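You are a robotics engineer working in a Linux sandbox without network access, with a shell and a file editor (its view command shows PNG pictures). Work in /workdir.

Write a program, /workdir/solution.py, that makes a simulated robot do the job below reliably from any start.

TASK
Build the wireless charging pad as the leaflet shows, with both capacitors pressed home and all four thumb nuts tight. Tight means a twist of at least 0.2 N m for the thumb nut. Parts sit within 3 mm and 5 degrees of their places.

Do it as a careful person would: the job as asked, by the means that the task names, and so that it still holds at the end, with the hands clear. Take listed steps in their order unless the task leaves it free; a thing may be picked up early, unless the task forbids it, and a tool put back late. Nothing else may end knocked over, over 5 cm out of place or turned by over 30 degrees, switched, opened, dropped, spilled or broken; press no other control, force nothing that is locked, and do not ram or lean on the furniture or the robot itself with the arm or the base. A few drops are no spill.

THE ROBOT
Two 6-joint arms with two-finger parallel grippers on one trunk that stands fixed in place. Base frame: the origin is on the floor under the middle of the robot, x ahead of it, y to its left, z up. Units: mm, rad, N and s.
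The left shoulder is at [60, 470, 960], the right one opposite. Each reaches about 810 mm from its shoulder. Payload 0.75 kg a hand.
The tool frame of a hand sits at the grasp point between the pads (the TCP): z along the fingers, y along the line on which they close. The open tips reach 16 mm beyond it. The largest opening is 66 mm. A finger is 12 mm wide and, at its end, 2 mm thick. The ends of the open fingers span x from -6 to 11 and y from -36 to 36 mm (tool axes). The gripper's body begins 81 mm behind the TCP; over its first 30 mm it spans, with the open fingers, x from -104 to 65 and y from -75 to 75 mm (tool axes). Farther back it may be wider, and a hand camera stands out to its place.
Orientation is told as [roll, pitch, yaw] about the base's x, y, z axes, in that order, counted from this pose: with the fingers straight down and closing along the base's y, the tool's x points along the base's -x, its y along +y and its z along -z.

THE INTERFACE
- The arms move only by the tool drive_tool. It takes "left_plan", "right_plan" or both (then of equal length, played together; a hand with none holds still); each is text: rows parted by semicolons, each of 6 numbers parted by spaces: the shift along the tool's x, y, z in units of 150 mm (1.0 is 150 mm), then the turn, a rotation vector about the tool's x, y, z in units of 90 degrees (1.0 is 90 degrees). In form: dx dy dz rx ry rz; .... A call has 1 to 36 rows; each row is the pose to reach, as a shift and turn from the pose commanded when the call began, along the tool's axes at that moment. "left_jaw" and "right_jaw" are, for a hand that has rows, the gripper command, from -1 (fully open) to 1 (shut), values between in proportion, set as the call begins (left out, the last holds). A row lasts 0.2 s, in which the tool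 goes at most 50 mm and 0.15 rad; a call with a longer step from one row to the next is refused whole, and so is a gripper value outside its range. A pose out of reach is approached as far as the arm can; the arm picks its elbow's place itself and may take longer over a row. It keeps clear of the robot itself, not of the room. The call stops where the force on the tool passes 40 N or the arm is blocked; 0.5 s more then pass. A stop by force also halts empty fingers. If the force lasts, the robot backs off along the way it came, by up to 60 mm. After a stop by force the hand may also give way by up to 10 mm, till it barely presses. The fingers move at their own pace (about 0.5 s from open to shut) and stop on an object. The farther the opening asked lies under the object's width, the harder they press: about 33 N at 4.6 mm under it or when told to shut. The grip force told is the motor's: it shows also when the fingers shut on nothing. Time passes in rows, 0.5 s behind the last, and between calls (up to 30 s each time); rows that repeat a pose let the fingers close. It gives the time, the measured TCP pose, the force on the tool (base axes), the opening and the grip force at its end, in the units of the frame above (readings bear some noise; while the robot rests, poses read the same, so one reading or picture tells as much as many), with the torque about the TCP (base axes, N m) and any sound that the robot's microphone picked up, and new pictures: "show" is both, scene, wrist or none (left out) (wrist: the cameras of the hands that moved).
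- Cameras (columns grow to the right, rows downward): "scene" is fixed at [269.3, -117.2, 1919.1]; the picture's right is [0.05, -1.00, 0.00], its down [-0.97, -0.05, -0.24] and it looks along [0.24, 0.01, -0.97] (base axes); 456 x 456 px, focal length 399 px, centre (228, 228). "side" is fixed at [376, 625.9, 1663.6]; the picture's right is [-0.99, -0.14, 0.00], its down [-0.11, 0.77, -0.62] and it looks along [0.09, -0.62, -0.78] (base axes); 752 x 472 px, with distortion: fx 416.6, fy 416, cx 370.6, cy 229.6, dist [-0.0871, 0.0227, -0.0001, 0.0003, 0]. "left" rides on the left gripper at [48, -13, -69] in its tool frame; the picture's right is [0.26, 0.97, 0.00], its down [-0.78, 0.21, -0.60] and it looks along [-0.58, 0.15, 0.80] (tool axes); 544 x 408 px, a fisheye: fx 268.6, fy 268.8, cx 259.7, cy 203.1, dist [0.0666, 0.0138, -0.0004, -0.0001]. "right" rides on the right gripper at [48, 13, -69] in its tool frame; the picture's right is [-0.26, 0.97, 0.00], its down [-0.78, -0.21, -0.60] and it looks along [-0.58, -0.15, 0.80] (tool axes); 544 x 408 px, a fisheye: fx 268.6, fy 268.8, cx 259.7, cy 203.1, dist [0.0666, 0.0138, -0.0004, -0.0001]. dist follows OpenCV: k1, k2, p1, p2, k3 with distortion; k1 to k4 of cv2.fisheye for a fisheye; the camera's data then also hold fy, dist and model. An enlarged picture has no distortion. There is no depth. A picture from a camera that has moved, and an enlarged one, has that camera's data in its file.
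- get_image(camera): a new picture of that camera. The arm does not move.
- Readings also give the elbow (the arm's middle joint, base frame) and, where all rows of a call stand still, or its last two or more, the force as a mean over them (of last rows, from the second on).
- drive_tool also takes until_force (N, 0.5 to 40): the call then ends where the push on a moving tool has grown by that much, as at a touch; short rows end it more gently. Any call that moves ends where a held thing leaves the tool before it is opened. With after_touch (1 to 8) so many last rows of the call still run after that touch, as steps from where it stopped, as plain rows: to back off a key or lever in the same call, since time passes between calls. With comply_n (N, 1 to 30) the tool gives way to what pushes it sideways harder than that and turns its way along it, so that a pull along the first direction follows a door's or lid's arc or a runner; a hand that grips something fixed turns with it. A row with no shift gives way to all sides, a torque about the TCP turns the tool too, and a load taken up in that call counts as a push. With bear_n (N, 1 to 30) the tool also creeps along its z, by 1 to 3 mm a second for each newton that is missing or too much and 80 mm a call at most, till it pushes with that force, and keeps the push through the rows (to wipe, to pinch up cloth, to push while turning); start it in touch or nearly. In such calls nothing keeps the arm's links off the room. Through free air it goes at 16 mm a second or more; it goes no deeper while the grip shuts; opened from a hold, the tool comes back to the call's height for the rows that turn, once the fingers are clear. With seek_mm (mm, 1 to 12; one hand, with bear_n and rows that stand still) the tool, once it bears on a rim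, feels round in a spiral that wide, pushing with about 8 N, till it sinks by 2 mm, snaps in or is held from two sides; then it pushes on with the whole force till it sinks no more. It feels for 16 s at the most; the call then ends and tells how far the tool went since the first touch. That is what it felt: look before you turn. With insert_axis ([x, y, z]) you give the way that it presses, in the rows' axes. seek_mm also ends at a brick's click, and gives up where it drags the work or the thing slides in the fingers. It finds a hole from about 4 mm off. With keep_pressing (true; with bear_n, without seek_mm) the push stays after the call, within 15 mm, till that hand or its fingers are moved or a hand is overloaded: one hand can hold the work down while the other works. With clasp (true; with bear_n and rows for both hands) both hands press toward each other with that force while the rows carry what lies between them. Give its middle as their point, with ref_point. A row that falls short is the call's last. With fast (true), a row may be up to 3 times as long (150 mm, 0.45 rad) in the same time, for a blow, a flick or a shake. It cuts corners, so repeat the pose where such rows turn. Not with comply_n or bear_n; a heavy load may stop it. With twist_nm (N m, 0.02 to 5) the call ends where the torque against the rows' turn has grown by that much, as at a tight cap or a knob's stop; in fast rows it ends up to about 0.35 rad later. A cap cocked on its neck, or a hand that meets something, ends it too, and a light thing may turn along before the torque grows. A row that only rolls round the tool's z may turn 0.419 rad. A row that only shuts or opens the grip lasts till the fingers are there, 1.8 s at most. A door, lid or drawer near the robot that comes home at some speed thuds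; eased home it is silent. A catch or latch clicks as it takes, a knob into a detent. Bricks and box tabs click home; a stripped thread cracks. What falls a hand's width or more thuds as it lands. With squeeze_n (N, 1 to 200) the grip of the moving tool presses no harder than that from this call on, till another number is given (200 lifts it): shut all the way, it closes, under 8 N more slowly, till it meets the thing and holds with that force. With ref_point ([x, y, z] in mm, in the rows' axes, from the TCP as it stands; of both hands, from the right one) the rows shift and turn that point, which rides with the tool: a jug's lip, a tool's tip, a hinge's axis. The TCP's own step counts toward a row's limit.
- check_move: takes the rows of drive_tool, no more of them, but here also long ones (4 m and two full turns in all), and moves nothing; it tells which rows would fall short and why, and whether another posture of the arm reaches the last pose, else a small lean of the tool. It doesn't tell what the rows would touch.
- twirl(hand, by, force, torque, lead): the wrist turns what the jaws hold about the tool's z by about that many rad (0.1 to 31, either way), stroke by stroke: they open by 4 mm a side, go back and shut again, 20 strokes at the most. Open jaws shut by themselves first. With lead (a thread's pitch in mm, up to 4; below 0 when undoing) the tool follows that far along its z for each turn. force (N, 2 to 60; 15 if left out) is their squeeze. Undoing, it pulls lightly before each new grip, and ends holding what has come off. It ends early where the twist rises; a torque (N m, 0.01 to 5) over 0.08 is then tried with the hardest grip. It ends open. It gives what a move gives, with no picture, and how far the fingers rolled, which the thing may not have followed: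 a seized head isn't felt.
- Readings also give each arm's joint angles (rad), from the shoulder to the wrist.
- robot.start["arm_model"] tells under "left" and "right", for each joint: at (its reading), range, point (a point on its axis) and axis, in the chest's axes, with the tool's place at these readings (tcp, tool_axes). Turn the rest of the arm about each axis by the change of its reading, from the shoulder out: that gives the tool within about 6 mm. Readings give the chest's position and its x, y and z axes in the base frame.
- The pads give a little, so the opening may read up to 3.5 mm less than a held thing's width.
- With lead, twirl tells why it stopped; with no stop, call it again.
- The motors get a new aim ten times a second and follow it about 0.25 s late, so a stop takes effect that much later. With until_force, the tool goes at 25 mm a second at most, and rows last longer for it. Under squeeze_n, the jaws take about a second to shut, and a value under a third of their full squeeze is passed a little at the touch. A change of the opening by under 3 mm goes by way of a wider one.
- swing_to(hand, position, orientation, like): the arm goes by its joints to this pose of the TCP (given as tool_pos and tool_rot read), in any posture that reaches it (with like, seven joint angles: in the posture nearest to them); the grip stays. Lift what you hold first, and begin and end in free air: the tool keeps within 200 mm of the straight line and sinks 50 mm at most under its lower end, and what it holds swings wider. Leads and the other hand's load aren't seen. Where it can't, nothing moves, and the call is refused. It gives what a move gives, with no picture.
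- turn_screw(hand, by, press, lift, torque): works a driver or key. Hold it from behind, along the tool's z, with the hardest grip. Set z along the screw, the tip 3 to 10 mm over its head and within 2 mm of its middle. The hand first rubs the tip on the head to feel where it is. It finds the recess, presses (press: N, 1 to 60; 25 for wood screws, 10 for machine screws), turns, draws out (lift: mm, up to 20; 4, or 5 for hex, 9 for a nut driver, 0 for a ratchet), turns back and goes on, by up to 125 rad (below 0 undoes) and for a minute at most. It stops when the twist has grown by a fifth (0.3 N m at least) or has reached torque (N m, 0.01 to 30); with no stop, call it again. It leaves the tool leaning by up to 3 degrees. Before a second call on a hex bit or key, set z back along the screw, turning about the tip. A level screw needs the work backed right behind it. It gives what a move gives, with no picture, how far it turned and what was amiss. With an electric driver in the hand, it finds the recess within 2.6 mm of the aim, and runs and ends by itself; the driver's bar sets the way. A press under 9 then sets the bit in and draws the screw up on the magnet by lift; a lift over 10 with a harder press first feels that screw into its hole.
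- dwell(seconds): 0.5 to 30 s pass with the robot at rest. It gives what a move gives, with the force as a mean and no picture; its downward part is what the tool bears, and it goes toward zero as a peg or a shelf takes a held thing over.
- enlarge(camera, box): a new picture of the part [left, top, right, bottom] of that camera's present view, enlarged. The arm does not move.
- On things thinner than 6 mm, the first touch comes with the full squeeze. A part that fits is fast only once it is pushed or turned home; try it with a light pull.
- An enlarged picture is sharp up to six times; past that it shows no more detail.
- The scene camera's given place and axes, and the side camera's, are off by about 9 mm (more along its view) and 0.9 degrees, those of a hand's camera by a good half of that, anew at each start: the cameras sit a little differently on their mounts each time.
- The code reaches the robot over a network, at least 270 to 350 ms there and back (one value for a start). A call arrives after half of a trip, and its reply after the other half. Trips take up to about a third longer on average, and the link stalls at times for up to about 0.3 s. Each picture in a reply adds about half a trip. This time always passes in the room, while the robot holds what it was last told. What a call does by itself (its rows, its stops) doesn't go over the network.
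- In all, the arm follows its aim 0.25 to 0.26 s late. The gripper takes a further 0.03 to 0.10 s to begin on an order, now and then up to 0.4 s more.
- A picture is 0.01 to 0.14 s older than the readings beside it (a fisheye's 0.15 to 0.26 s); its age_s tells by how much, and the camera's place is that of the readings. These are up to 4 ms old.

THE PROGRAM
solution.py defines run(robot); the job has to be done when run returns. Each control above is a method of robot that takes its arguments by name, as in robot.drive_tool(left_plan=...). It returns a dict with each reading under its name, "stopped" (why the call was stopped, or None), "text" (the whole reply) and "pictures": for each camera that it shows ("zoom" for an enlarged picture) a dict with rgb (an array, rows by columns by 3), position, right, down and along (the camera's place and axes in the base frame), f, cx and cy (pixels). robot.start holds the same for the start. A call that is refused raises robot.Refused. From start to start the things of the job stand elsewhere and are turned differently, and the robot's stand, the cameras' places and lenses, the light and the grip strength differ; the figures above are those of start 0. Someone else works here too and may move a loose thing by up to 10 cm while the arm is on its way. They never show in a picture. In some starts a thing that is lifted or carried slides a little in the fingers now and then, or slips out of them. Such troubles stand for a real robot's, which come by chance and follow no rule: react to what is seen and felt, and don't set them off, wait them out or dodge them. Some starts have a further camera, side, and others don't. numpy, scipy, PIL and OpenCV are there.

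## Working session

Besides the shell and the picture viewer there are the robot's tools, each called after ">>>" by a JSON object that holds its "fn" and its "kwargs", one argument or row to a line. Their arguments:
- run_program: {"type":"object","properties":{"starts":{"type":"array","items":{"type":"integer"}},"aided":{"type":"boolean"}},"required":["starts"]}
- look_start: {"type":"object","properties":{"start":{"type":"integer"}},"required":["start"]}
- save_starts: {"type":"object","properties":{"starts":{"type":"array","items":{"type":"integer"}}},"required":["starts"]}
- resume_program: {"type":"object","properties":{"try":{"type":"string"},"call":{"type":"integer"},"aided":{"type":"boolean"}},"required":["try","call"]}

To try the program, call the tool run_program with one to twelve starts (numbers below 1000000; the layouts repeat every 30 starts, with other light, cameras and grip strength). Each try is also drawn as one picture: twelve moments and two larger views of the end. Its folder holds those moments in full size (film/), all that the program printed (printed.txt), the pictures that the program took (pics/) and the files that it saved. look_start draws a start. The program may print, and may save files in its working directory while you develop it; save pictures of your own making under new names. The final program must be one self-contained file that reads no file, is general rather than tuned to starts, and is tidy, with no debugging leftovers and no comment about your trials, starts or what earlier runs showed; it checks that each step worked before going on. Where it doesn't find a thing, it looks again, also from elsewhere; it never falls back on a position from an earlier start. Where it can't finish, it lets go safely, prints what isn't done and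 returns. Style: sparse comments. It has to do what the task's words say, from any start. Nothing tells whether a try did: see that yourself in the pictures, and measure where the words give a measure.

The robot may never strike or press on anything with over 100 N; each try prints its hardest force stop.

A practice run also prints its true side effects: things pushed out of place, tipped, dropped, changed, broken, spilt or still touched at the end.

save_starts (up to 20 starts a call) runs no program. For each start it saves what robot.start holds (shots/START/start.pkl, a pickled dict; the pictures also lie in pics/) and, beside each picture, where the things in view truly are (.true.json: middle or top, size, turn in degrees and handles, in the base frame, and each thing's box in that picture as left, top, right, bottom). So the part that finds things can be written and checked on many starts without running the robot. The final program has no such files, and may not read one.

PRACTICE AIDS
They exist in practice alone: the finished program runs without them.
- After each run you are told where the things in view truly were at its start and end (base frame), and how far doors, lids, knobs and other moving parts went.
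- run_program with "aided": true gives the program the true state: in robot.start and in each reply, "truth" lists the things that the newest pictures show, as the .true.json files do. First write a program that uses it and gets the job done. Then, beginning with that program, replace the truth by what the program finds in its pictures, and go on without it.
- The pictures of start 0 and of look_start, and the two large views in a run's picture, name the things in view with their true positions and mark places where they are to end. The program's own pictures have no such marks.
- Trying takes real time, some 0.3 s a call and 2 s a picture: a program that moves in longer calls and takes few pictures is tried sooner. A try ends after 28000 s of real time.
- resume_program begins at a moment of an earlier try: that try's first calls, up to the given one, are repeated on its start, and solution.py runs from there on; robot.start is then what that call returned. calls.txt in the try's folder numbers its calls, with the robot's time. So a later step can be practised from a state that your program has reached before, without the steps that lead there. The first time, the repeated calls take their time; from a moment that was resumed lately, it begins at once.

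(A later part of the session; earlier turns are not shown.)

```bash
cd /workdir; cat src/20_sight.py src/30_parts.py
```

```text
# ---------------------------------------------------------------- shapes

# Colour as the cameras show it, and how much its brightness varies.
LOOKS = {
    'ground': ((130, 160, 160), .3), 'plate': ((150, 150, 148), .5), 'black': ((35, 35, 35), .4),
    'ferrite': ((85, 83, 83), .35), 'white': ((235, 228, 212), .25), 'steel': ((165, 168, 165), .6),
    'gold': ((170, 120, 25), .4), 'red': ((185, 50, 45), .3), 'beige': ((222, 208, 155), .25),
    'copper': ((170, 90, 50), .3), 'hole': ((65, 62, 55), .4), 'eyelet': ((125, 122, 110), .3),
    'finger': ((48, 48, 47), .4), 'tint': ((105, 145, 150), .1), 'tray': ((125, 148, 180), .3),
    'mat': ((122, 160, 142), .2), 'pink': ((220, 168, 172), .3), 'floor': ((205, 190, 165), .7),
    'unknown': ((1, 1, 1), 99.)}
LOOK_INDEX = {name: k for k, name in enumerate(LOOKS)}
OPPONENT = np.array([[1 / 3, 1 / 3, 1 / 3], [1, -1, 0], [0, -1, 1]], np.float32)
LOOK_TONE = np.log(np.array([v[0] for v in LOOKS.values()]) + 12.) @ OPPONENT.T
LOOK_SPREAD = np.array([v[1] for v in LOOKS.values()])


def block(look, x, y, z, top=None):
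    """A box between the given bounds; top gives other bounds in x and y for its upper face."""
    def ring(x, y, z):
        return [[x[0], y[0], z], [x[1], y[0], z], [x[1], y[1], z], [x[0], y[1], z]]
    return look, np.array([ring(x, y, z[0]), ring(*(top or (x, y)), z[1])], float)


def rod(look, x, y, *levels, sides=20):
    """A round, convex solid through the given (radius, height) levels."""
    a = (np.arange(sides) + .5) * 2 * PI / sides
    grow = 2 / (1 + np.cos(PI / sides))
    return look, np.array([np.c_[x + grow * r * np.cos(a), y + grow * r * np.sin(a), np.full(sides, z)] for r, z in levels])


def disc(look, x, y, radius, z, sides=16):
    return rod(look, x, y, (radius, z - .01), (radius, z + .01), sides=sides)


def placed(T, solids):
    return [(look, apply(T, rings)) for look, rings in solids]


class Shape:
    """Convex solids, each a stack of rings, with sample points along their edges."""

    def __init__(self, solids, spacing=2.):
        self.solids = solids
        self.corners = np.vstack([rings.reshape(-1, 3) for _, rings in solids])
        self.radius = np.linalg.norm(self.corners, axis=1).max()
        self.planes, self.balls, edges, first = [], [], [], 0
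        for index, (_, rings) in enumerate(solids):
            k, n = rings.shape[:2]
            after, middle = np.roll(rings, -1, 1), rings.mean((0, 1))
            sides = np.cross(after[1:] - rings[:-1], rings[1:] - after[:-1]).reshape(-1, 3)
            ends = np.cross(rings - middle, after - middle).sum(1)[[0, -1]]
            on = np.vstack([(rings[:-1] + after[1:]).reshape(-1, 3) / 2, rings[[0, -1]].mean(1)])
            normals = unit(np.vstack([sides, ends]))
            normals *= np.sign(((on - middle) * normals).sum(1))[:, None]
            self.planes.append((normals, (normals * on).sum(1)))
            self.balls.append(np.r_[middle, np.linalg.norm(rings - middle, axis=2).max()])
            corner = first + np.arange(k * n).reshape(k, n)
            face = np.vstack([np.full(n, (k - 1) * n), np.arange((k - 1) * n).reshape(k - 1, n), np.full(n, (k - 1) * n + 1)])
            a, b = np.r_[corner.ravel(), corner[:-1].ravel()], np.r_[np.roll(corner, -1, 1).ravel(), corner[1:].ravel()]
            left, right = np.r_[face[:-1].ravel(), face[1:-1].ravel()], np.r_[face[1:].ravel(), np.roll(face[1:-1], 1, 1).ravel()]
            edges.append(np.c_[a, b, np.full(len(a), index), normals[left], normals[right]])
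            first += k * n
        edges, self.balls = np.vstack(edges), np.array(self.balls)
        self.looks = np.array([LOOK_INDEX[look] for look, _ in solids])
        ends = edges[:, :2].astype(int)
        length = np.linalg.norm(np.diff(self.corners[ends], axis=1)[:, 0], axis=1)
        count = np.where(length > .3, np.ceil(length / spacing / np.maximum(1, length / 60)), 0).astype(int)
        which = np.repeat(np.arange(len(edges)), count)
        self.ends, self.share = ends[which], np.concatenate([(np.arange(c) + .5) / c for c in count if c])[:, None]
        a, b = self.corners[self.ends[:, 0]], self.corners[self.ends[:, 1]]
        self.points, self.tangents = a + (b - a) * self.share, unit(b - a)
        self.owner, self.faces = edges[which, 2].astype(int), edges[which, 3:].reshape(-1, 2, 3)

    def hit(self, eye, rays, depth):
        """Yields, solid by solid, the rays that meet it sooner than their depth says, with its normals there. Updates the depths."""
        to = self.balls[:, :3] - eye
        near = to @ rays.T > np.sqrt(np.maximum((to ** 2).sum(1) - self.balls[:, 3] ** 2, 0))[:, None]
        near[(to ** 2).sum(1) < self.balls[:, 3] ** 2] = True
        for index in np.flatnonzero(near.any(1)):
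            normals, offsets = self.planes[index]
            some = np.flatnonzero(near[index])
            slope = normals @ rays[some].T + 1e-12
            t = (offsets - normals @ eye)[:, None] / slope
            entries = np.where(slope < 0, t, -np.inf)
            entry = entries.max(0)
            good = (entry < np.where(slope < 0, np.inf, t).min(0)) & (entry > 0) & (entry < depth[some])
            if good.any():
                depth[some[good]] = entry[good]
                yield index, some[good], normals[entries[:, good].argmax(0)]


# ---------------------------------------------------------------- pictures

def tone(rgb):
    """Brightness, red less green and blue less green, as logarithms."""
    return np.log(rgb + np.float32(12)) @ OPPONENT.T


class View:
    """A picture, the camera's pose, and the shapes (with their poses) that may hide things in it."""

    def __init__(self, picture, camera, others=(), gain=(1., 1., 1.)):
        self.rgb = cv2.GaussianBlur(np.ascontiguousarray(picture['rgb'], np.uint8), (0, 0), .6)
        self.camera, self.others, self.gain = camera, list(others), np.float32(gain)
        self.focal = np.array([picture['f'], picture.get('fy', picture['f'])], float)
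        self.centre = np.array([picture['cx'], picture['cy']], float)
        self.fisheye = picture.get('model') == 'fisheye'
        self.dist = np.r_[np.array(picture['dist'] if self.fisheye else [0.])[::-1], 1.]
        self.size, self.veiled = np.array(self.rgb.shape[1::-1]), False

    def among(self, shapes):
        view = copy.copy(self)
        view.others = self.others + list(shapes)
        return view

    @property
    def eye(self):
        return self.camera[:3, 3]

    def project(self, points):
        P = (points - self.eye) @ self.camera[:3, :3]
        r = np.hypot(P[..., 0], P[..., 1]) + 1e-9
        angle = np.minimum(np.arctan2(r, P[..., 2]), 1.5)
        out = angle * np.polyval(self.dist, angle ** 2) if self.fisheye else np.tan(angle)
        return P[..., :2] * (out / r)[..., None] * self.focal + self.centre

    def rays(self, pixels):
        p = (np.asarray(pixels, float) - self.centre) / self.focal
        r = np.hypot(p[..., 0], p[..., 1]) + 1e-9
        angles = np.linspace(0, 1.5, 400)
        angle = np.interp(r, angles * np.polyval(self.dist, angles ** 2), angles) if self.fisheye else np.arctan(r)
        return np.concatenate([p * (np.sin(angle) / r)[..., None], np.cos(angle)[..., None]], -1) @ self.camera[:3, :3].T

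    def inside(self, pixels, margin=3):
        return ((pixels > margin) & (pixels < self.size - 1 - margin)).all(-1) & (np.linalg.norm((pixels - self.centre) / self.focal, axis=-1) < 1.12)

    def sample(self, pixels):
        return cv2.remap(self.rgb, pixels.astype(np.float32), None, cv2.INTER_LINEAR, borderMode=cv2.BORDER_REPLICATE) * self.gain

    def colours(self, points, slack=6.):
        """The colours at a grid of points, and which of these are in the picture with nothing known before them."""
        pixels = self.project(points)
        low, high = (np.clip(v(pixels, (0, 1)), 0, self.size) for v in (np.min, np.max))
        step = 4. if (high - low).max() > 200 else 2.
        coarse = np.dstack(np.meshgrid(*(np.arange(a - step, b + 2 * step, step) for a, b in zip(low, high))))
        depth = np.minimum(self.cast(self.rays(coarse).reshape(-1, 3), self.others)[2], 9999).reshape(coarse.shape[:2])
        depth = cv2.remap(cv2.erode(np.float32(depth), np.ones((3, 3))), np.float32((pixels - low) / step + 1), None, cv2.INTER_NEAREST)
        return self.sample(pixels), self.inside(pixels) & (depth > np.linalg.norm(points - self.eye, axis=-1) - slack)

    def cast(self, rays, shapes):
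        """For each ray: which of the shapes it meets first, the solid, the distance, its look and how far that faces up."""
        n = len(rays)
        which, solid, depth = np.full(n, -1), np.full(n, -1), np.full(n, np.inf)
        look, facing = np.full(n, LOOK_INDEX['ground']), np.ones(n)
        middle = unit(rays.sum(0))
        cone = np.arccos(min((rays @ middle).min(initial=1), 1))
        for k, (shape, T) in enumerate(shapes):
            to = T[:3, 3] - self.eye
            if norm(to) > shape.radius and np.arccos(min(unit(to) @ middle, 1)) > cone + np.arcsin(shape.radius / norm(to)):
                continue
            for index, some, normals in shape.hit(apply(inv(T), self.eye), rays @ T[:3, :3], depth):
                which[some], solid[some], look[some], facing[some] = k, index, shape.looks[index], normals @ T[2, :3]
        return which, solid, depth, look, facing


class Outline:
    """The edges of a shape that a view should show, and the change of colour across each. Doubtful ones, between
    things of like colour, may go from light to dark either way; in the hand's shade any sharp step will do."""

    def __init__(self, view, shape, T, limit=700, doubtful=False):
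        self.view, self.shape = view, shape
        self.shaded = view.veiled or doubtful and norm(T[:3, 3] - view.eye) < 200
        sight = unit(shape.points - apply(inv(T), view.eye))
        front = np.einsum('nfk,nk->nf', shape.faces, sight) < 0
        crease = front.all(1) & ((shape.faces[:, 0] * shape.faces[:, 1]).sum(1) < .8)
        across = np.cross(shape.tangents, sight)
        some = np.flatnonzero((crease | (front[:, 0] != front[:, 1])) & (np.linalg.norm(across, axis=1) > .15))
        some = some[view.inside(view.project(apply(T, shape.points[some])))]
        points, across = apply(T, shape.points[some]), unit(across[some]) @ T[:3, :3].T
        distance = np.linalg.norm(points - view.eye, axis=1)
        offsets = np.array([-1, 1, -3, 3])[:, None, None] * across * (distance[:, None] * .8 / view.focal[0])
        rays = unit(points + offsets - view.eye).reshape(-1, 3)
        which, solid, depth, look, facing = (v.reshape(4, -1) for v in view.cast(rays, [(shape, T)] + view.others))
        seen = ((which[:2] == 0) & (solid[:2] == shape.owner[some])).any(0) & (depth[:2] > distance * .93).all(0)
        seen &= ~((which > 0) & (depth < distance * .97)).any(0)
        change = LOOK_TONE[look[1]] - LOOK_TONE[look[0]]
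        change[:, 0] += .35 * (np.maximum(facing[1], 0) - np.maximum(facing[0], 0))
        spread = np.where(look[0] == look[1], .22, np.hypot(LOOK_SPREAD[look[0]], LOOK_SPREAD[look[1]]))
        spread = np.c_[spread, np.full((len(some), 2), .09)]
        sure = np.linalg.norm(change / spread, axis=1) > 1.2
        plain = np.where(look[0] == look[1], sure & (LOOK_TONE[look[0], 0] > 4.3), sure | doubtful)
        keep = np.flatnonzero(seen & (plain | self.shaded) & (spread[:, 0] < 9))
        keep = keep[np.unique(np.linspace(0, len(keep) - 1, min(len(keep), limit)).astype(int))] if len(keep) else keep
        self.index, self.change, self.spread, self.sure = some[keep], change[keep], spread[keep], sure[keep]
        self.points, self.across = shape.points[self.index], across[keep] @ T[:3, :3]
        self.tangents, self.distance = shape.tangents[self.index], distance[keep]

    def __len__(self):
        return len(self.index)

    def agreement(self, before, after):
        found, wanted = tone(after) - tone(before), self.change / self.spread
        size = np.linalg.norm(wanted, axis=1) + 1e-6
        match = (found / self.spread * wanted).sum(-1) / size
        sure = np.clip(match / (.5 * size), 0, 1) * (match / (np.linalg.norm(found / self.spread, axis=-1) + 1e-6)) ** 2
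        if self.shaded:
            step = np.linalg.norm(after - before, axis=-1) / (6 + .07 * (after + before).mean(-1))
            return np.minimum(step, 1) * (.6 + .4 * sure * self.sure)
        if self.sure.all():
            return sure
        off_colour = ((found - self.change)[..., 1:] ** 2).sum(-1)
        return np.where(self.sure, sure, .7 * np.minimum(np.abs(found[..., 0]) / .15, 1) * np.exp(-off_colour / .012))

    def scores(self, poses, width=2.):
        """A quick, rough measure of how well each of many poses suits the picture."""
        view, poses = self.view, np.array(poses)
        span = self.across * (self.distance * width / view.focal[0])[:, None]
        colours = []
        for side in (-1, 1):
            points = (self.points + side * span) @ poses[:, :3, :3].transpose(0, 2, 1) + poses[:, None, :3, 3]
            colours.append(view.sample(view.project(points)))
        return self.agreement(*colours).mean(1)

    def search(self, T, reach):
        """Looks across each edge for the step in colour that suits it best."""
        view, points = self.view, apply(T, self.points)
        pixels = view.project(points)
        along = unit(view.project(points + .1 * self.tangents @ T[:3, :3].T) - pixels)
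        normal = along[:, ::-1] * (1, -1)
        normal *= np.sign(((view.project(points + .1 * self.across @ T[:3, :3].T) - pixels) * normal).sum(1))[:, None]
        steps = np.arange(-np.ceil(reach) - 2.5, np.ceil(reach) + 2.6, .5)
        line = pixels[:, None] + steps[:, None] * normal[:, None]
        colour = np.mean([view.sample(line + k * along[:, None]) for k in steps_to(1 + self.shaded, 1)], 0)
        slope = np.linalg.norm(colour[:, 2:] - colour[:, :-2], axis=2)
        before, here, after = slope[:, 2:-4], slope[:, 3:-3], slope[:, 4:-2]
        merit = self.agreement(colour[:, 1:-7].transpose(1, 0, 2), colour[:, 7:-1].transpose(1, 0, 2)).T
        merit *= (here >= before) & (here > after) & (here > 3 - self.shaded)
        if self.shaded:
            merit *= here > 1.5 * ndimage.minimum_filter1d(slope, 13, mode='nearest')[:, 3:-3]
        best = (merit * (1 + .2 * here / (here.max(1, keepdims=True) + 1)) / (1 + (steps[4:-4] / reach) ** 2)).argmax(1)
        pick = np.arange(len(best)), best
        fine = .25 * (after - before)[pick] / np.maximum((2 * here - before - after)[pick], 1e-6)
        self.normal, self.merit = normal, np.where(merit[pick] > .2, merit[pick], 0)
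        self.found = pixels + normal * (steps[4:-4][best] + np.clip(fine, -.25, .25))[:, None]

    def errors(self, T):
        """Each edge's distance from what was found, and its slope by a shift and a turn of the shape."""
        points = apply(T, self.points)
        pixels = self.view.project(points + .05 * np.vstack([np.zeros(3), np.eye(3)])[:, None])
        slope = ((pixels[1:] - pixels[0]) * self.normal).sum(2).T / .05
        return ((self.found - pixels[0]) * self.normal).sum(1), np.c_[slope, np.cross(points - T[:3, 3], slope)]


def grid(*axes):
    return np.array(list(itertools.product(*axes)), float)


def steps_to(limit, step):
    return np.arange(-(limit // step), limit // step + 1) * step


def belief(*spreads):
    """The weight of a guess at a pose that is good to the given shifts and turns."""
    return np.diag(1 / np.array(spreads, float) ** 2)


class Fit:
    """A shape's pose that suits the edges in some views; support is the share of them that was found."""

    def __init__(self, views, shape, guess, prior, reach=8., start=None, doubtful=False):
        T = guess if start is None else start
        self.pose, self.support, self.count, self.weight, self.outlines = T, 0., 0, prior, []
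        for reaches in ([reach, reach * .7, reach * .45], [3., 2., 2.]):
            outlines = [o for o in (Outline(view, shape, T, doubtful=doubtful) for view in views) if len(o)]
            if sum(map(len, outlines)) < 8:
                return
            for width in np.maximum(reaches, 2.):
                for outline in outlines:
                    outline.search(T, width)
                merit = np.concatenate([o.merit for o in outlines])
                for _ in range(3):
                    error, slope = (np.concatenate(v) for v in zip(*(o.errors(T) for o in outlines)))
                    trust = merit / (1 + (error / (.3 * width)) ** 2) ** 2
                    trust /= (1 + len(error) / 100) * (width / 4) ** 2
                    weight = slope.T @ (slope * trust[:, None]) + prior
                    T = nudged(T, np.linalg.solve(weight, slope.T @ (trust * error) - prior @ difference(T, guess)))
        self.pose, self.weight, self.outlines, self.count = T, weight, outlines, len(error)
        self.support = float(np.mean((merit > 0) * np.exp(-(error / 1.2) ** 2)))


# ---------------------------------------------------------------- the things

PLATE, STUD_TOP = 11., 57.
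STUDS = [(-70., 74.), (-70., -74.), (70., 74.), (70., -74.)]
POCKETS = [flat(0, 0, 0, PI / 6 + k * PI / 3) @ flat(47, 0, 0) for k in range(6)]
PLATE_CORNERS = np.array([[-90., -90, 0], [138, -90, 0], [138, 90, 0], [-90, 90, 0]])
FRONT_EDGE, LANE = -220., 130.
WORK_X, OVERHANG = 390., 12.


def base_solids():
    """The origin is on the plate's top under the post; x points to the sockets."""
    solids = [block('plate', (-89.4, 136.6), (-89.1, 89.1), (-1.5, 0)), rod('white', 0, 0, (10, 0), (10, 28), (7, 30))]
    bracket = [block('black', (25.35, 27.95), (-10.45, 10.45), (0, 4.8), ((26, 27.95), (-10.45, 10.45)))]
    bracket += [block('black', (15, 27.95), (7.85 * s, 10.45 * s), (0, 4.8), ((15, 27.95), (8.5 * s, 10.45 * s))) for s in (-1, 1)]
    for pocket in POCKETS:
        solids += placed(pocket, bracket) + placed(pocket @ flat(0, 0, 0, PI), bracket)
    for x, y in STUDS:
        solids.append(rod('steel', x, y, (3, 0), (3, 55), (2, STUD_TOP), sides=10))
    for s in (-1, 1):
        solids += [rod('white', 96, 16 * s, (6.1, 0), (6.1, 12), sides=14),
                   rod('gold', 96, 16 * s, (2.9, 12), (2.9, 21.8), (1.9, 22.8), sides=10),
                   block('black', (111.7, 128.3), (60 * s - 21.3, 60 * s + 21.3), (0, 6.9))]
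    return solids


def tray_solids(y0, y1):
    """The trays, the bench and the backdrop have their origin on the bench, midway between the trays."""
    return ([block('tray', (-169, 139), (y0 + 1, y1 - 1), (0, 5))]
            + [block('tray', x, (y0, y1), (0, 11)) for x in ((-170, -167), (137, 140))]
            + [block('tray', (-170, 140), y, (0, 11)) for y in ((y0, y0 + 3), (y1 - 3, y1))])


def backdrop_solids():
    """The leaflet, the trays of leads and the cloth, which are only to be kept clear of."""
    return [block('unknown', (168, 420), (-212, 212), (0, 270), ((305, 420), (-212, 212))),
            block('unknown', (262, 420), (-470, 470), (0, 20)), rod('unknown', 255, 665, (170, 0), (130, 50))]


def fingers(width):
    wedge = block('finger', (-16, 16.6), (4, 19.8), (-25, 16), ((-1.2, 8.7), (0, 1.7)))
    knuckle = block('unknown', (-22, 22), (4.5, 38), (-36, -23), ((-16.5, 17.2), (3, 21)))
    root = block('unknown', (-30, 22), (4.5, 38), (-70, -36))
    return Shape([s for side in (-1, 1) for s in placed(pose((0, side * width / 2, 0), np.diag([1, side, 1])), [wedge, knuckle, root])], 1.)


def coil_solids():
    solids = [rod('copper', 0, 0, (69.4, 3.6), (69.4, 4.8), (68.4, 5.8), sides=40), rod('beige', 0, 0, (74, 0), (74, 3.6), sides=40),
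              disc('beige', 0, 0, 28.5, 5.8, 28), rod('beige', 0, 0, (17.8, 3.6), (17.8, 24), sides=24),
              disc('hole', 0, 0, 10.6, 24, 20), block('beige', (70, 106), (-27.8, 27.8), (0, 3.2))]
    return solids + [disc('eyelet', 96, y, 7, 3.7) for y in (-16, 16)]


BASE = Shape(base_solids())
TRAYS = [Shape(tray_solids(LANE, 400) + [block('pink', (x - 12, x + 12), (332, 382), (5, 13)) for x in (25, 95)], 3.),
         Shape(tray_solids(-400, -LANE) + [block('pink', (-26.5, 108.5), (y - 4.5, y + 4.5), (5, 19)) for y in (-220, -310)]
               + [rod('black', x, -178 - 58 * k, (2.4, 5), (2.4, 15), sides=8) for x in (-85, -137) for k in range(4)], 3.)]
TABLE = Shape([block('mat', (FRONT_EDGE, 420), (-800, 800), (-1, 0))], .5)
FLOOR = Shape([block('floor', (-2000, 0), (-2000, 2000), (-101, -100))], 50.)
BACKDROP = Shape(backdrop_solids(), 50.)
PINCH = np.array([3.7, 0., 16.])
HALF_TURNS = [pose(R=R) for R in (np.eye(3), rot_z(PI), rot_x(PI), rot_y(PI))]
SPINS = [flat(0, 0, 0, a) for a in np.arange(24) * PI / 12]


def pinches(closing, width, depths, leans, centres=((0, 0, 0),)):
    """Grasps as (tool in the part's frame, width, cost). The jaws close along y of the given axes; the tips
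    pass the centre by the depth. Later depths and centres are the less favoured."""
    return [(pose(centre, closing @ rot_y(lean) @ DOWN) @ pose(UP * depth - PINCH), width, .5 * i + .7 * (j > 0))
            for lean in leans for i, depth in enumerate(depths) for j, centre in enumerate(centres)]


class Kind:
    """A kind of part. Its first solid is the one to look for, by its hue and by whether it is light or dark.
    turns leave it as it is; rests are the directions in it that can point up; entry is the height over
    a seat at which it first meets the base, stop that to which it slides freely, and slack how far it may be off as it enters."""

    def __init__(self, name, solids, hue, shade, turns, rests, grasps, seats, entry, stop, slack, weight):
        self.name, self.shape, self.hue, self.shade = name, Shape(solids, 1.), hue, shade
        self.turns, self.rests, self.seats = np.array(turns), np.array(rests, float), seats
        self.grasps, self.widths, self.costs = (np.array(v) for v in zip(*grasps))
        self.entry, self.stop, self.slack, self.weight = entry, stop, slack, weight
        self.round = len(turns) >= len(SPINS)

    def lying(self, up):
        """Its pose on the level z = 0 with that direction up."""
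        R = rot_exp(unit(np.cross(up, UP)) * np.arccos(up[2])) if up[2] > -.99 else rot_x(PI)
        return pose(-UP * (self.shape.corners @ up).min(), R)

    def nearest(self, T, like):
        """Of the poses in which it is the same as in T, the one nearest to another."""
        T = max(T @ self.turns, key=lambda P: np.sum(P[:3, :3] * like[:3, :3]))
        return T @ flat(0, 0, 0, yaw_of(inv(T) @ like)) if self.round else T


ALL_ROUND, UPRIGHT = np.arange(-180, 180, 7.5) * DEG, steps_to(48, 6) * DEG
ALONG_X, ALONG_Y = rot_z(PI / 2), np.eye(3)
BAR = Kind(
    'ferrite bar', [block('ferrite', (-24.9, 24.9), (-7.4, 7.4), (-5.9, 5.9))], 'grey', -1, HALF_TURNS, [UP, (0, 1, 0)],
    pinches(ALONG_Y, 15, (4, 2, -.5), UPRIGHT, [(0, 0, 0), (6, 0, 0), (-6, 0, 0)])
    + pinches(rot_x(PI / 2), 12, (4, 2), UPRIGHT) + pinches(ALONG_X, 50, (3.5, 1.5), steps_to(90, 7.5) * DEG),
    [raised(T, 6) for T in POCKETS], 4.8, 0., .9, .45)
COIL = Kind(
    'coil', coil_solids(), 'copper', 0, [np.eye(4)], [UP],
    [g for spin in SPINS for g in pinches(spin[:3, :3], 35.5, (6, 3), steps_to(40, 8) * DEG, [(0, 0, 15)])],
    [flat(0, 0, 12)], 18., 0., 1.8, 2.5)
CAPACITOR = Kind(
    'capacitor', [block('red', (-20.8, 20.8), (-9.75, 9.75), (-14.8, 14.8))]
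    + [block('steel', (x - 1, x + 1), (-2.5, 2.5), (-21, -14.8)) for x in (-15, 15)], 'red', 0, HALF_TURNS[:2],
    [UP, (0, 1, 0), (1, 0, 0), -UP],
    pinches(ALONG_X, 42, (7, 3, -3), ALL_ROUND) + pinches(ALONG_Y, 20, (7, 3, -3), ALL_ROUND),
    [flat(120, y, 22, PI / 2) for y in (-60, 60)], 6., 2., .9, .3)
SPACER = Kind(
    'spacer', [rod('white', 0, 0, (7.95, -20), (7.95, 20))] + [disc('eyelet', 0, 0, 3.6, z) for z in (-20, 20)], 'grey', 1,
    [spin @ flip for spin in SPINS for flip in HALF_TURNS[::2]], [UP, (1, 0, 0)],
    pinches(ALONG_Y, 16, (5, 2.5, -4), steps_to(90, 6) * DEG),
    [flat(x, y, 20) for x, y in STUDS], STUD_TOP, 0., 1.1, .1)
COVER = Kind(
    'cover', [block('black', (-6.8, 6.8), (-24.4, 24.4), (4, 21.5)), block('tint', (-84, 84), (-88, 88), (0, 4))], 'grey', -1,
    HALF_TURNS[:2], [UP],
    pinches(ALONG_X, 16, (6, 3), UPRIGHT, [(0, 0, 13)]) + pinches(ALONG_Y, 50, (6, 3), UPRIGHT, [(0, 0, 13)]),
    [flat(0, 0, 40)], 17., 0., 1.5, 1.4)
NUT = Kind(
    'thumb nut', [rod('gold', 0, 0, (12.3, -3), (12.3, 7), sides=24), rod('gold', 0, 0, (7, -7), (7, -3), sides=16)]
    + [disc('black', 0, 0, 3.3, z) for z in (-7, 7)], 'gold', 0, SPINS, [UP, -UP],
    pinches(ALONG_Y, 24.7, (5, 3, 0), ALL_ROUND, [(0, 0, 2)]),
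    [flat(x, y, 51) for x, y in STUDS], 13., 7., 1.1, .3)
CAPACITOR_BODY = Shape(CAPACITOR.shape.solids[:1])
LEAFLET_ORDER = [BAR, COIL, CAPACITOR, SPACER, COVER, NUT]
POST_GRASPS = np.array([T for spin in SPINS for T, _, _ in pinches(spin[:3, :3], 20, (6,), UPRIGHT, [(0, 0, 16)])])


class Part:
    """One part: where it is, and once it is in place, its seat on the base."""

    def __init__(self, kind, T, lies_flat=True):
        self.kind, self.pose, self.flat = kind, T, lies_flat
        self.seat, self.tight, self.misses = None, False, []
```

```bash
cd /workdir; cat src/35_relief.py src/40_find.py src/45_detect.py
```

```text
# ---------------------------------------------------------------- heights

def round_kernel(radius):
    return np.uint8(np.hypot(*np.meshgrid(*[steps_to(radius, 1)] * 2)) <= radius + .3)


class Relief:
    """The height of everything on the bench, on a grid of 1 mm."""

    def __init__(self, centre):
        self.origin = np.round(centre[:2]) - (300, 720)
        self.height = np.full((700, 1440), BENCH - 100, np.float32)
        self.grown = {}

    def plus(self, shapes):
        relief = copy.copy(self)
        relief.height, relief.grown = self.height.copy(), {}
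        for shape, T in shapes:
            for (_, rings), (normals, offsets) in zip(shape.solids, shape.planes):
                cells = self.cells(apply(T, rings).reshape(-1, 3))
                (i0, j0), (i1, j1) = np.min(cells, 1), np.max(cells, 1) + 1
                x, y = np.arange(i0, i1)[:, None] + self.origin[0] - T[0, 3], np.arange(j0, j1) + self.origin[1] - T[1, 3]
                top, bottom = np.inf, -np.inf
                for (a, b, c), offset in zip(normals @ T[:3, :3].T, offsets):
                    z = (offset + .3 * np.hypot(a, b) - a * x - b * y) / (c if abs(c) > 1e-4 else 1e-4) + T[2, 3]
                    top, bottom = (np.minimum(top, z), bottom) if c > -1e-4 else (top, np.maximum(bottom, z))
                window = relief.height[i0:i1, j0:j1]
                window[:] = np.where(top > np.maximum(bottom, window), top, window)
        return relief

    def cells(self, points):
        return tuple(np.clip((points[..., k] - self.origin[k] + .5).astype(np.int32), 0, self.height.shape[k] - 1) for k in (0, 1))

    def under(self, points, margin=0):
        """The greatest height within the margin of each point."""
        if margin not in self.grown:
            self.grown[margin] = cv2.dilate(self.height, round_kernel(margin)) if margin else self.height
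        return self.grown[margin][self.cells(points)]

    def floor(self, points):
        """The height with all that is thin left out."""
        if 'floor' not in self.grown:
            self.grown['floor'] = np.maximum(cv2.morphologyEx(self.height, cv2.MORPH_OPEN, np.ones((27, 27))), BENCH)
        return self.grown['floor'][self.cells(points)]

    def room(self, points):
        """How far the surface stays level round each point."""
        if 'room' not in self.grown:
            level = (cv2.morphologyEx(self.height, cv2.MORPH_GRADIENT, np.ones((3, 3))) < .3) & (self.height > BENCH - 1)
            self.grown['room'] = cv2.distanceTransform(np.uint8(level), cv2.DIST_L2, 5)
        return self.grown['room'][self.cells(points)]

    def clearance(self, poses, cloud, margin):
        """For each pose of a cloud of points: how far it could sink."""
        out = np.zeros(len(poses))
        for k in range(0, len(poses), 400):
            some = np.float32(poses[k:k + 400])
            points = np.float32(cloud) @ some[:, :3, :3].transpose(0, 2, 1) + some[:, None, :3, 3]
            out[k:k + 400] = (points[..., 2] - self.under(points, margin)).min(1)
        return out


# ---------------------------------------------------------------- finding the base, and learning each arm's errors from it

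def level_grid(centre, half, z, step):
    half = np.broadcast_to(half, 2)
    x, y = np.meshgrid(centre[0] + steps_to(half[0], step), centre[1] + steps_to(half[1], step))
    return np.dstack([x, y, np.full(x.shape, z)])


def find_base(view, centre, spread, yaws):
    """Looks for the pattern of black brackets round the given place."""
    step, half = 2., 70
    points = level_grid(centre, spread + half * step, BENCH + PLATE + 3, step)
    colours, seen = view.colours(points)
    grey = colours.mean(2) + 10
    dark = (np.clip((.85 - grey / cv2.morphologyEx(grey, cv2.MORPH_CLOSE, np.ones((11, 11)))) / .3, 0, 1) * seen).astype(np.float32)
    dark = (cv2.GaussianBlur(dark, (0, 0), 1.2) - cv2.GaussianBlur(dark, (0, 0), 5)) * seen
    found = []
    for scale, yaw in itertools.product((.92, .96, 1, 1.04, 1.08), yaws):
        pattern = np.zeros((2 * half + 1,) * 2, np.uint8)
        for look, rings in BASE.solids:
            if look == 'black':
                corners = (rings[0] @ rot_z(yaw).T)[:, :2] * scale / step + half
                cv2.fillConvexPoly(pattern, np.round(corners * 8).astype(np.int32), 255, cv2.LINE_AA, 3)
        _, score, _, (i, j) = cv2.minMaxLoc(cv2.matchTemplate(dark, np.float32(pattern / pattern.sum()), cv2.TM_CCORR))
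        hub = view.eye + (points[j + half, i + half] - view.eye) / scale
        found.append((score, pose(hub - UP * 3, rot_z(yaw))))
    found.sort(key=lambda v: -v[0])
    guesses = []
    for _, T in found[:60]:
        if len(guesses) < 2 or all(abs(wrap(yaw_of(T) - yaw_of(other))) > .4 for other in guesses):
            guesses.append(T)
    fits = [Fit([view], BASE, T, belief(40, 40, 40, .3, .3, .3), 10.) for T in guesses[:7]]
    best = max(fits, key=lambda fit: fit.support)
    return best if best.support > .6 and best.count > 250 else None


def find_fingers(arm, pictures):
    """Where the open fingers truly are, in the tool's frame as the camera's told place has it."""
    shape, views = fingers(66.), [View(picture, arm.told_mount) for picture in pictures]
    guesses = [pose(d) for d in grid(steps_to(16, 1.6), steps_to(12, 1.5), steps_to(16, 4))]
    scores = sum(Outline(view, shape, np.eye(4), 100).scores(guesses, 3.) for view in views[:2])
    return Fit(views, shape, np.eye(4), belief(6, 6, 6, .006, .006, .006), 7., guesses[scores.argmax()])


def calibrate(arms, sightings, places):
    """Fits joint offsets, shoulders and camera mounts to sightings of shapes that stand level. Returns their places."""
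    n = 15 * len(arms)
    spreads = np.r_[np.tile(np.r_[[.05] * 6, 3, 3, 2, np.ones(6)], len(arms)), 3, .006, .006, np.tile([50, 50, .2], len(places))]
    doubts = {arm: np.linalg.cholesky(np.linalg.inv(arm.fingers.weight) + np.diag([.2, .2, .2, .002, .002, .002]) ** 2) for arm in arms}

    def settings(x):
        trunk = nudged(pose((450, 0, BENCH)), np.r_[0, 0, x[n:n + 3], 0]) @ pose((-450, 0, -BENCH))
        values = {arm: (v[:6], shifted(trunk, v[6:9]), inv(nudged(arm.fingers.pose, doubts[arm] @ v[9:])) @ arm.told_mount)
                  for arm, v in zip(arms, x[:n].reshape(-1, 15))}
        return values, {shape: flat(*T[:2, 3] + v[:2], T[2, 3], yaw_of(T) + v[2])
                        for (shape, T), v in zip(places.items(), x[n + 3:].reshape(-1, 3))}

    seen = []
    for arm, view, shape, fit in sightings:
        doubt = np.linalg.inv(fit.weight) + np.diag([.25, .25, .25, .001, .001, .001]) ** 2 * (1 if shape is BASE else 4)
        seen.append((arm, view.joints, view.camera, shape, fit.pose, np.linalg.inv(np.linalg.cholesky(doubt))))

    def residuals(x):
        values, where = settings(x)
        out = []
        for arm, q, camera, shape, T, weight in seen:
            offset, root, mount = values[arm]
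            miss = weight @ difference(camera @ inv(root @ fk(arm.side, q + offset) @ mount) @ where[shape], T)
            out.append(miss / (1 + miss @ miss / 60) ** .25)
        return np.r_[np.concatenate(out), x / spreads]

    values, where = settings(least_squares(residuals, np.zeros(len(spreads)), x_scale=spreads, method='lm', ftol=1e-4).x)
    for arm in arms:
        arm.offset, arm.root, arm.mount = values[arm]
    return where


def white_balance(views, base):
    """The gains that make the grey plate grey."""
    found = []
    for view in views:
        colours, seen = view.colours(apply(base, level_grid((20, 0), (100, 80), 0, 4)))
        found.append(colours[seen & (colours.min(2) > 60) & (colours.max(2) < 235)])
    cast = np.median(np.log(np.vstack(found) / np.vstack(found).mean(1, keepdims=True)), 0)
    return views[0].gain * np.exp(-cast)


# ---------------------------------------------------------------- finding the trays and the parts

HUES = {'mat': (-.165, -.085), 'tray': (-.105, .075), 'grey': (0, -.02), 'red': (.9, -.06), 'gold': (.25, -.92),
        'copper': (.45, -.32), 'pink': (.22, .03), 'beige': (.07, -.28)}


def share_of(hue, tones):
    """How surely each tone is of that hue and of no other."""
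    odds = {}
    for name, (a, b) in HUES.items():
        spread = .045 + .18 * np.hypot(a, b)
        odds[name] = (1 + ((tones[..., 1] - a) ** 2 + (tones[..., 2] - b) ** 2) / (8 * spread ** 2)) ** -6
    return odds[hue] / sum(odds.values())


def worth(view, points):
    """A view counts for more the nearer it is and the steeper it looks down."""
    sight = view.eye - points
    return np.maximum(sight[..., 2], 0) ** 3 / (sight ** 2).sum(-1) ** 2.5 * 1e5


def evidence(views, points, hue, shade=0):
    """How far the views agree on the hue at a grid of points; with a shade, also on its being lighter or darker than round about."""
    total, weights = np.zeros(points.shape[:2]), np.zeros(points.shape[:2])
    for view in views:
        rows, columns = np.nonzero(view.inside(view.project(points[::6, ::6])) & (worth(view, points[::6, ::6]) > .04))
        if len(rows):
            window = np.s_[max(6 * rows.min() - 6, 0):6 * rows.max() + 7, max(6 * columns.min() - 6, 0):6 * columns.max() + 7]
            colours, seen = view.colours(points[window])
            tones = tone(colours)
            share, weight = share_of(hue, tones), seen * worth(view, points[window])
            if shade:
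                about = cv2.medianBlur(np.uint8(tones[..., 0] * 40), 31) / 40
                share *= np.clip(.5 + shade * (tones[..., 0] - about) / .3, 0, 1)
            total[window] += share * weight
            weights[window] += weight
    return np.float32(total / (weights + .02))


def match(image, outlines, step, ring=6.):
    """For each place of some outlines: the mean of the image inside them, less most of that just outside."""
    half = int((np.abs(np.vstack(outlines)).max() + ring) / step) + 2
    inside = np.zeros((2 * half + 1,) * 2, np.uint8)
    for outline in outlines:
        cv2.fillConvexPoly(inside, cv2.convexHull(np.int32(np.round((outline / step + half) * 8))), 1, cv2.LINE_8, 3)
    outside = cv2.dilate(inside, round_kernel(int(ring / step))) - inside
    return cv2.filter2D(image, -1, np.float32(inside / inside.sum() - .7 * outside / outside.sum()), borderType=cv2.BORDER_CONSTANT)


def find_fixtures(views, near):
    """The places of the two trays and of the bench."""
    points = level_grid(near, (330, 600), BENCH + 6, 4.)
    blue, found = evidence(views, points, 'tray'), []
    outlines = [tray.solids[0][1][0, :, :2] for tray in TRAYS]
    for yaw in steps_to(15, 1) * DEG:
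        _, score, _, (i, j) = cv2.minMaxLoc(match(blue, [outline @ rot_z(yaw)[:2, :2].T for outline in outlines], 4., 16.))
        found.append((score, flat(*points[j, i, :2], BENCH, yaw)))
    middle, places = max(found, key=lambda v: v[0])[1], {}
    bare, views = views, [view.among([(TABLE, middle)]) for view in views]
    for tray, outline in zip(TRAYS, outlines):
        centre, found = outline.mean(0), []
        for yaw in yaw_of(middle) + steps_to(12, 1.5) * DEG:
            scores = match(blue, [(outline - centre) @ rot_z(yaw)[:2, :2].T], 4., 16.)
            scores[np.linalg.norm(points - apply(middle, np.r_[centre, 0]), axis=2) > 110] = 0
            _, score, _, (i, j) = cv2.minMaxLoc(scores)
            found.append((score, flat(*points[j, i, :2], BENCH, yaw) @ flat(*-centre, 0)))
        guess = max(found, key=lambda v: v[0])[1]
        fits = [Fit(views, tray, guess, belief(30, 30, .3, .001, .001, .08), reach) for reach in (7., 14.)]
        fit = max(fits, key=lambda fit: fit.support)
        if fit.support < .3:
            raise Trouble('a tray was not found')
        places[tray] = fit.pose
    middle = mean_pose(list(places.values()))
    views = [view.among(list(places.items()) + [(FLOOR, middle), (BACKDROP, middle)]) for view in bare]
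    edge = Fit(views, TABLE, middle, belief(15, .1, .1, .0001, .0001, .02), 10.)
    return {TABLE: edge.pose if edge.support > .15 else middle, FLOOR: middle, **places}


def best_views(views, point, count=3):
    seeing = [view for view in views if view.inside(view.project(point), 15)]
    return sorted(seeing, key=lambda view: -worth(view, point))[:count]


def tidy(kind, T):
    """A round part's turn about its own axis can't be seen: it is taken as the one that has its y level."""
    if not kind.round:
        return T
    if abs(T[2, 2]) > .99:
        return T @ flat(0, 0, 0, -yaw_of(T) * np.sign(T[2, 2]))
    y = unit(np.cross(T[:3, 2], UP))
    return pose(T[:3, 3], np.c_[np.cross(y, T[:3, 2]), y, T[:3, 2]])


def levelled(kind, T, relief):
    """The pose in which the part lies flat on what is under it, if there is such a one close by."""
    ups = np.vstack([kind.rests @ turn[:3, :3] for turn in kind.turns])
    up = ups[(ups @ T[2, :3]).argmax()]
    axis = T[:3, :3] @ up
    if axis[2] < np.cos(12 * DEG):
        return None
    T = pose(T[:3, 3], rot_exp(unit(np.cross(axis, UP)) * np.arccos(min(axis[2], 1))) @ T[:3, :3])
    corners = apply(T, kind.shape.corners)
    feet = corners[corners[:, 2] < corners[:, 2].min() + .5]
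    ground = relief.under(feet.mean(0) + np.linspace(0, .9, 12)[:, None, None] * (feet - feet.mean(0)))
    drops = np.array([np.median(ground), ground.max()]) - feet[:, 2].min()
    drop = drops[np.abs(drops).argmin()]
    return raised(T, drop) if abs(drop) < 4.5 else None


def right_way_up(views, T):
    """Above 0 where the capacitor's print and legs are seen where T has them, below 0 where at the other end."""
    total = 0.
    for view, (side, turn) in itertools.product(views, ((1, np.eye(4)), (-1, HALF_TURNS[2]))):
        P, sight = T @ turn, view.eye - T[:3, 3]
        facing, nearness = P[:3, 2] @ unit(sight), 300 / norm(sight)
        if facing > .15:
            colours, seen = view.colours(apply(P, level_grid((0, 0), (11, 2.5), 14.8, .8)))
            red = tone(view.sample(view.project(apply(P, level_grid((0, 0), (17, 7), 14.8, 1.)))))[..., 1]
            pale = 1 - tone(colours)[..., 1] / max(np.percentile(red, 85), .5)
            total += side * facing * nearness * (np.clip(pale - .2, -.2, .2) * seen).mean()
        for x in (-15, 15) if abs(facing) < .6 else ():
            points = apply(P, grid(x + np.array([-4., 0, 4]), [0], (-17.5, -18.5, -19.5)).reshape(3, 3, 3))
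            colours, seen = view.among([(CAPACITOR_BODY, P)]).colours(points, 3.)
            left, middle, right = tone(colours).mean(1) * (1, 2, 2)
            total += side * seen.all() * nearness * .2 * min(norm(middle - left), norm(middle - right), norm(middle - (left + right) / 2), .4)
    return total


def sunk(kind, T, relief):
    """How deep the part would lie in what is under it."""
    points = apply(T, kind.shape.points[::3])
    return np.max(np.min([relief.under(points + d) for d in grid((-2, 2), (-2, 2), [0])], 0) - points[:, 2])


def fit_loose(views, kind, guesses, relief, reach=6.):
    """The best of the fits from some guesses, laid flat where that suits the views as well."""
    fits = sorted((Fit(views, kind.shape, T, belief(6, 6, 4, .25, .25, .3), reach, doubtful=True) for T in guesses),
                  key=lambda fit: -fit.support)
    best = None
    for fit in [fit for fit in fits[:3] if fit.support >= fits[0].support - .2]:
        fit.flat, level = False, levelled(kind, tidy(kind, fit.pose), relief)
        if level is not None:
            other = Fit(views, kind.shape, level, belief(5, 5, .3, .004, .004, .3), 3., doubtful=True)
            other.flat, other.support = True, other.support + .1
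            fit = other if other.support > fit.support else fit
        if fit.count < 30 or sunk(kind, fit.pose, relief) > 4:
            fit.support = 0.
        fit.merit = fit.support + .1 * (abs(fit.pose[2, 2]) > .95)
        best = fit if best is None or fit.merit > best.merit else best
    best.pose = tidy(kind, best.pose)
    return best


def fit_part(views, kind, guesses, relief, reach=6.):
    """As fit_loose, and with a capacitor the right way round."""
    fit = fit_loose(views, kind, guesses, relief, reach)
    if kind is CAPACITOR and fit.merit > .3:
        both = [fit, fit_loose(views, kind, [fit.pose @ HALF_TURNS[2]], relief, 3.)]
        fit = max(both, key=lambda fit: fit.support + 2 * right_way_up(views, fit.pose))
    return fit


def tumbled(views, centre):
    """Poses, at any slant, in which a capacitor's body touches the planes that graze its red patch in each view."""
    normals, offsets = [], []
    for view in views:
        count, patches = cv2.connectedComponents(np.uint8(share_of('red', tone(view.rgb * view.gain)) > .6))
        hits = cv2.remap(np.float32(patches), np.float32(view.project(level_grid(centre, 10, centre[2], 2))), None, cv2.INTER_NEAREST)
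        if hits.any():
            pixels = np.argwhere(patches == np.bincount(np.int32(hits[hits > 0])).argmax())[:, ::-1]
            rays, sight = view.rays(pixels), unit(centre - view.eye)
            for angle in np.arange(16) * PI / 8:
                out = rot_exp(sight * angle) @ unit(np.cross(sight, view.camera[:3, 0]))
                slopes = (rays @ out) / (rays @ sight)
                if view.inside(pixels[slopes.argmax()]):
                    normals.append(unit(out - slopes.max() * sight))
                    offsets.append(normals[-1] @ view.eye)
    if len(normals) < 12:
        return []
    normals, turns = np.array(normals), Rotation.random(6000, random_state=0).as_matrix()
    gaps = np.array(offsets) - normals @ centre - np.abs(normals @ turns) @ CAPACITOR_BODY.corners.max(0)
    shifts = gaps @ normals @ np.linalg.inv(normals.T @ normals + .01 * np.eye(3))
    misfit, found = np.minimum(np.abs(gaps - shifts @ normals.T), 4).sum(1), []
    for k in np.argsort(misfit)[:30]:
        if len(found) < 3 and all(np.abs(np.diag(turns[k].T @ T[:3, :3])).min() < .92 for T in found):
            found.append(pose(centre + shifts[k], turns[k]))
    return found


def find_parts(views, kind, count, centre, half, relief, keep_out):
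    """Up to so many fits of parts of a kind in an area, the best first."""
    step = 4. if kind is COIL else 2.
    points = level_grid(centre, half, 0., step)
    floor, allowed = relief.floor(points), (relief.under(points, 4) > BENCH - 1) & (keep_out.under(points, 5) < BENCH)
    body, trials, images = kind.shape.solids[0][1].reshape(-1, 3), [], {}
    for up in kind.rests:
        height = 21 if kind is COVER else 39 if kind is SPACER and up[2] else 9
        if height not in images:
            images[height] = evidence(views, points + (floor + height)[..., None] * UP, kind.hue, kind.shade) * allowed
        yaws = [0.] if kind is COIL or (kind.round and up[2]) else np.arange(0, 180, 10) * DEG
        poses = [flat(0, 0, 0, yaw) @ kind.lying(up) for yaw in yaws]
        scores = np.array([match(images[height], [apply(T, body)[:, :2]], step) for T in poses])
        trials.append((poses, scores.max(0), scores.argmax(0)))
    points[..., 2] = floor
    score, fits = np.max([trial[1] for trial in trials], 0), []
    for _ in range(2 * count + 10):
        peak = np.unravel_index(score.argmax(), score.shape)
        if score[peak] < .2 or sum(fit.merit > .8 + score[peak] for fit in fits) >= count:
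            break
        distance = np.linalg.norm(points[..., :2] - points[peak][:2], axis=2)
        near = [view.among((kind.shape, fit.pose) for fit in fits) for view in best_views(views, points[peak] + 15 * UP)]
        guesses = []
        for poses, scores, which in trials:
            at = np.unravel_index(np.where(distance < 12, scores, -1).argmax(), score.shape)
            guesses += alternatives(near, kind, shifted(poses[which[at]], points[at]), relief)
        if kind is CAPACITOR:
            guesses += tumbled(near, points[peak] + 16 * UP)
        fit = fit_part(near, kind, guesses, relief)
        fit.merit += score[peak]
        score[distance < 12] = 0
        if fit.support > .45 and all(norm(fit.pose[:3, 3] - other.pose[:3, 3]) > 11 for other in fits):
            fit.views = near
            fits.append(fit)
            corners = apply(fit.pose, body)[:, :2] - points[0, 0, :2]
            covered = cv2.fillConvexPoly(np.zeros(score.shape, np.uint8), cv2.convexHull(np.int32(corners / step + .5)), 1)
            score[cv2.dilate(covered, round_kernel(2)) > 0] = 0
    return sorted(fits, key=lambda fit: -fit.merit)[:count]


def alternatives(views, kind, T, relief):
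    """Guesses at a part's pose, given where its outline lies."""
    if kind is COIL:
        turned = [T @ flat(0, 0, 0, yaw) for yaw in np.arange(0, 360, 3) * DEG]
        tab = np.array([apply(other, grid((80, 88, 102), (-24, -5, 0, 5, 24), [3])) for other in turned])
        beige = sum(share_of('beige', tone(view.sample(view.project(tab)))).mean(1) for view in views)
        return [turned[ndimage.uniform_filter1d(beige, 3, mode='wrap').argmax()]] if views else [T]
    if kind is COVER:
        return [T, raised(T, relief.under(apply(T, level_grid((0, 0), 80, 0, 4))).max() - T[2, 3])]
    return [T]
```

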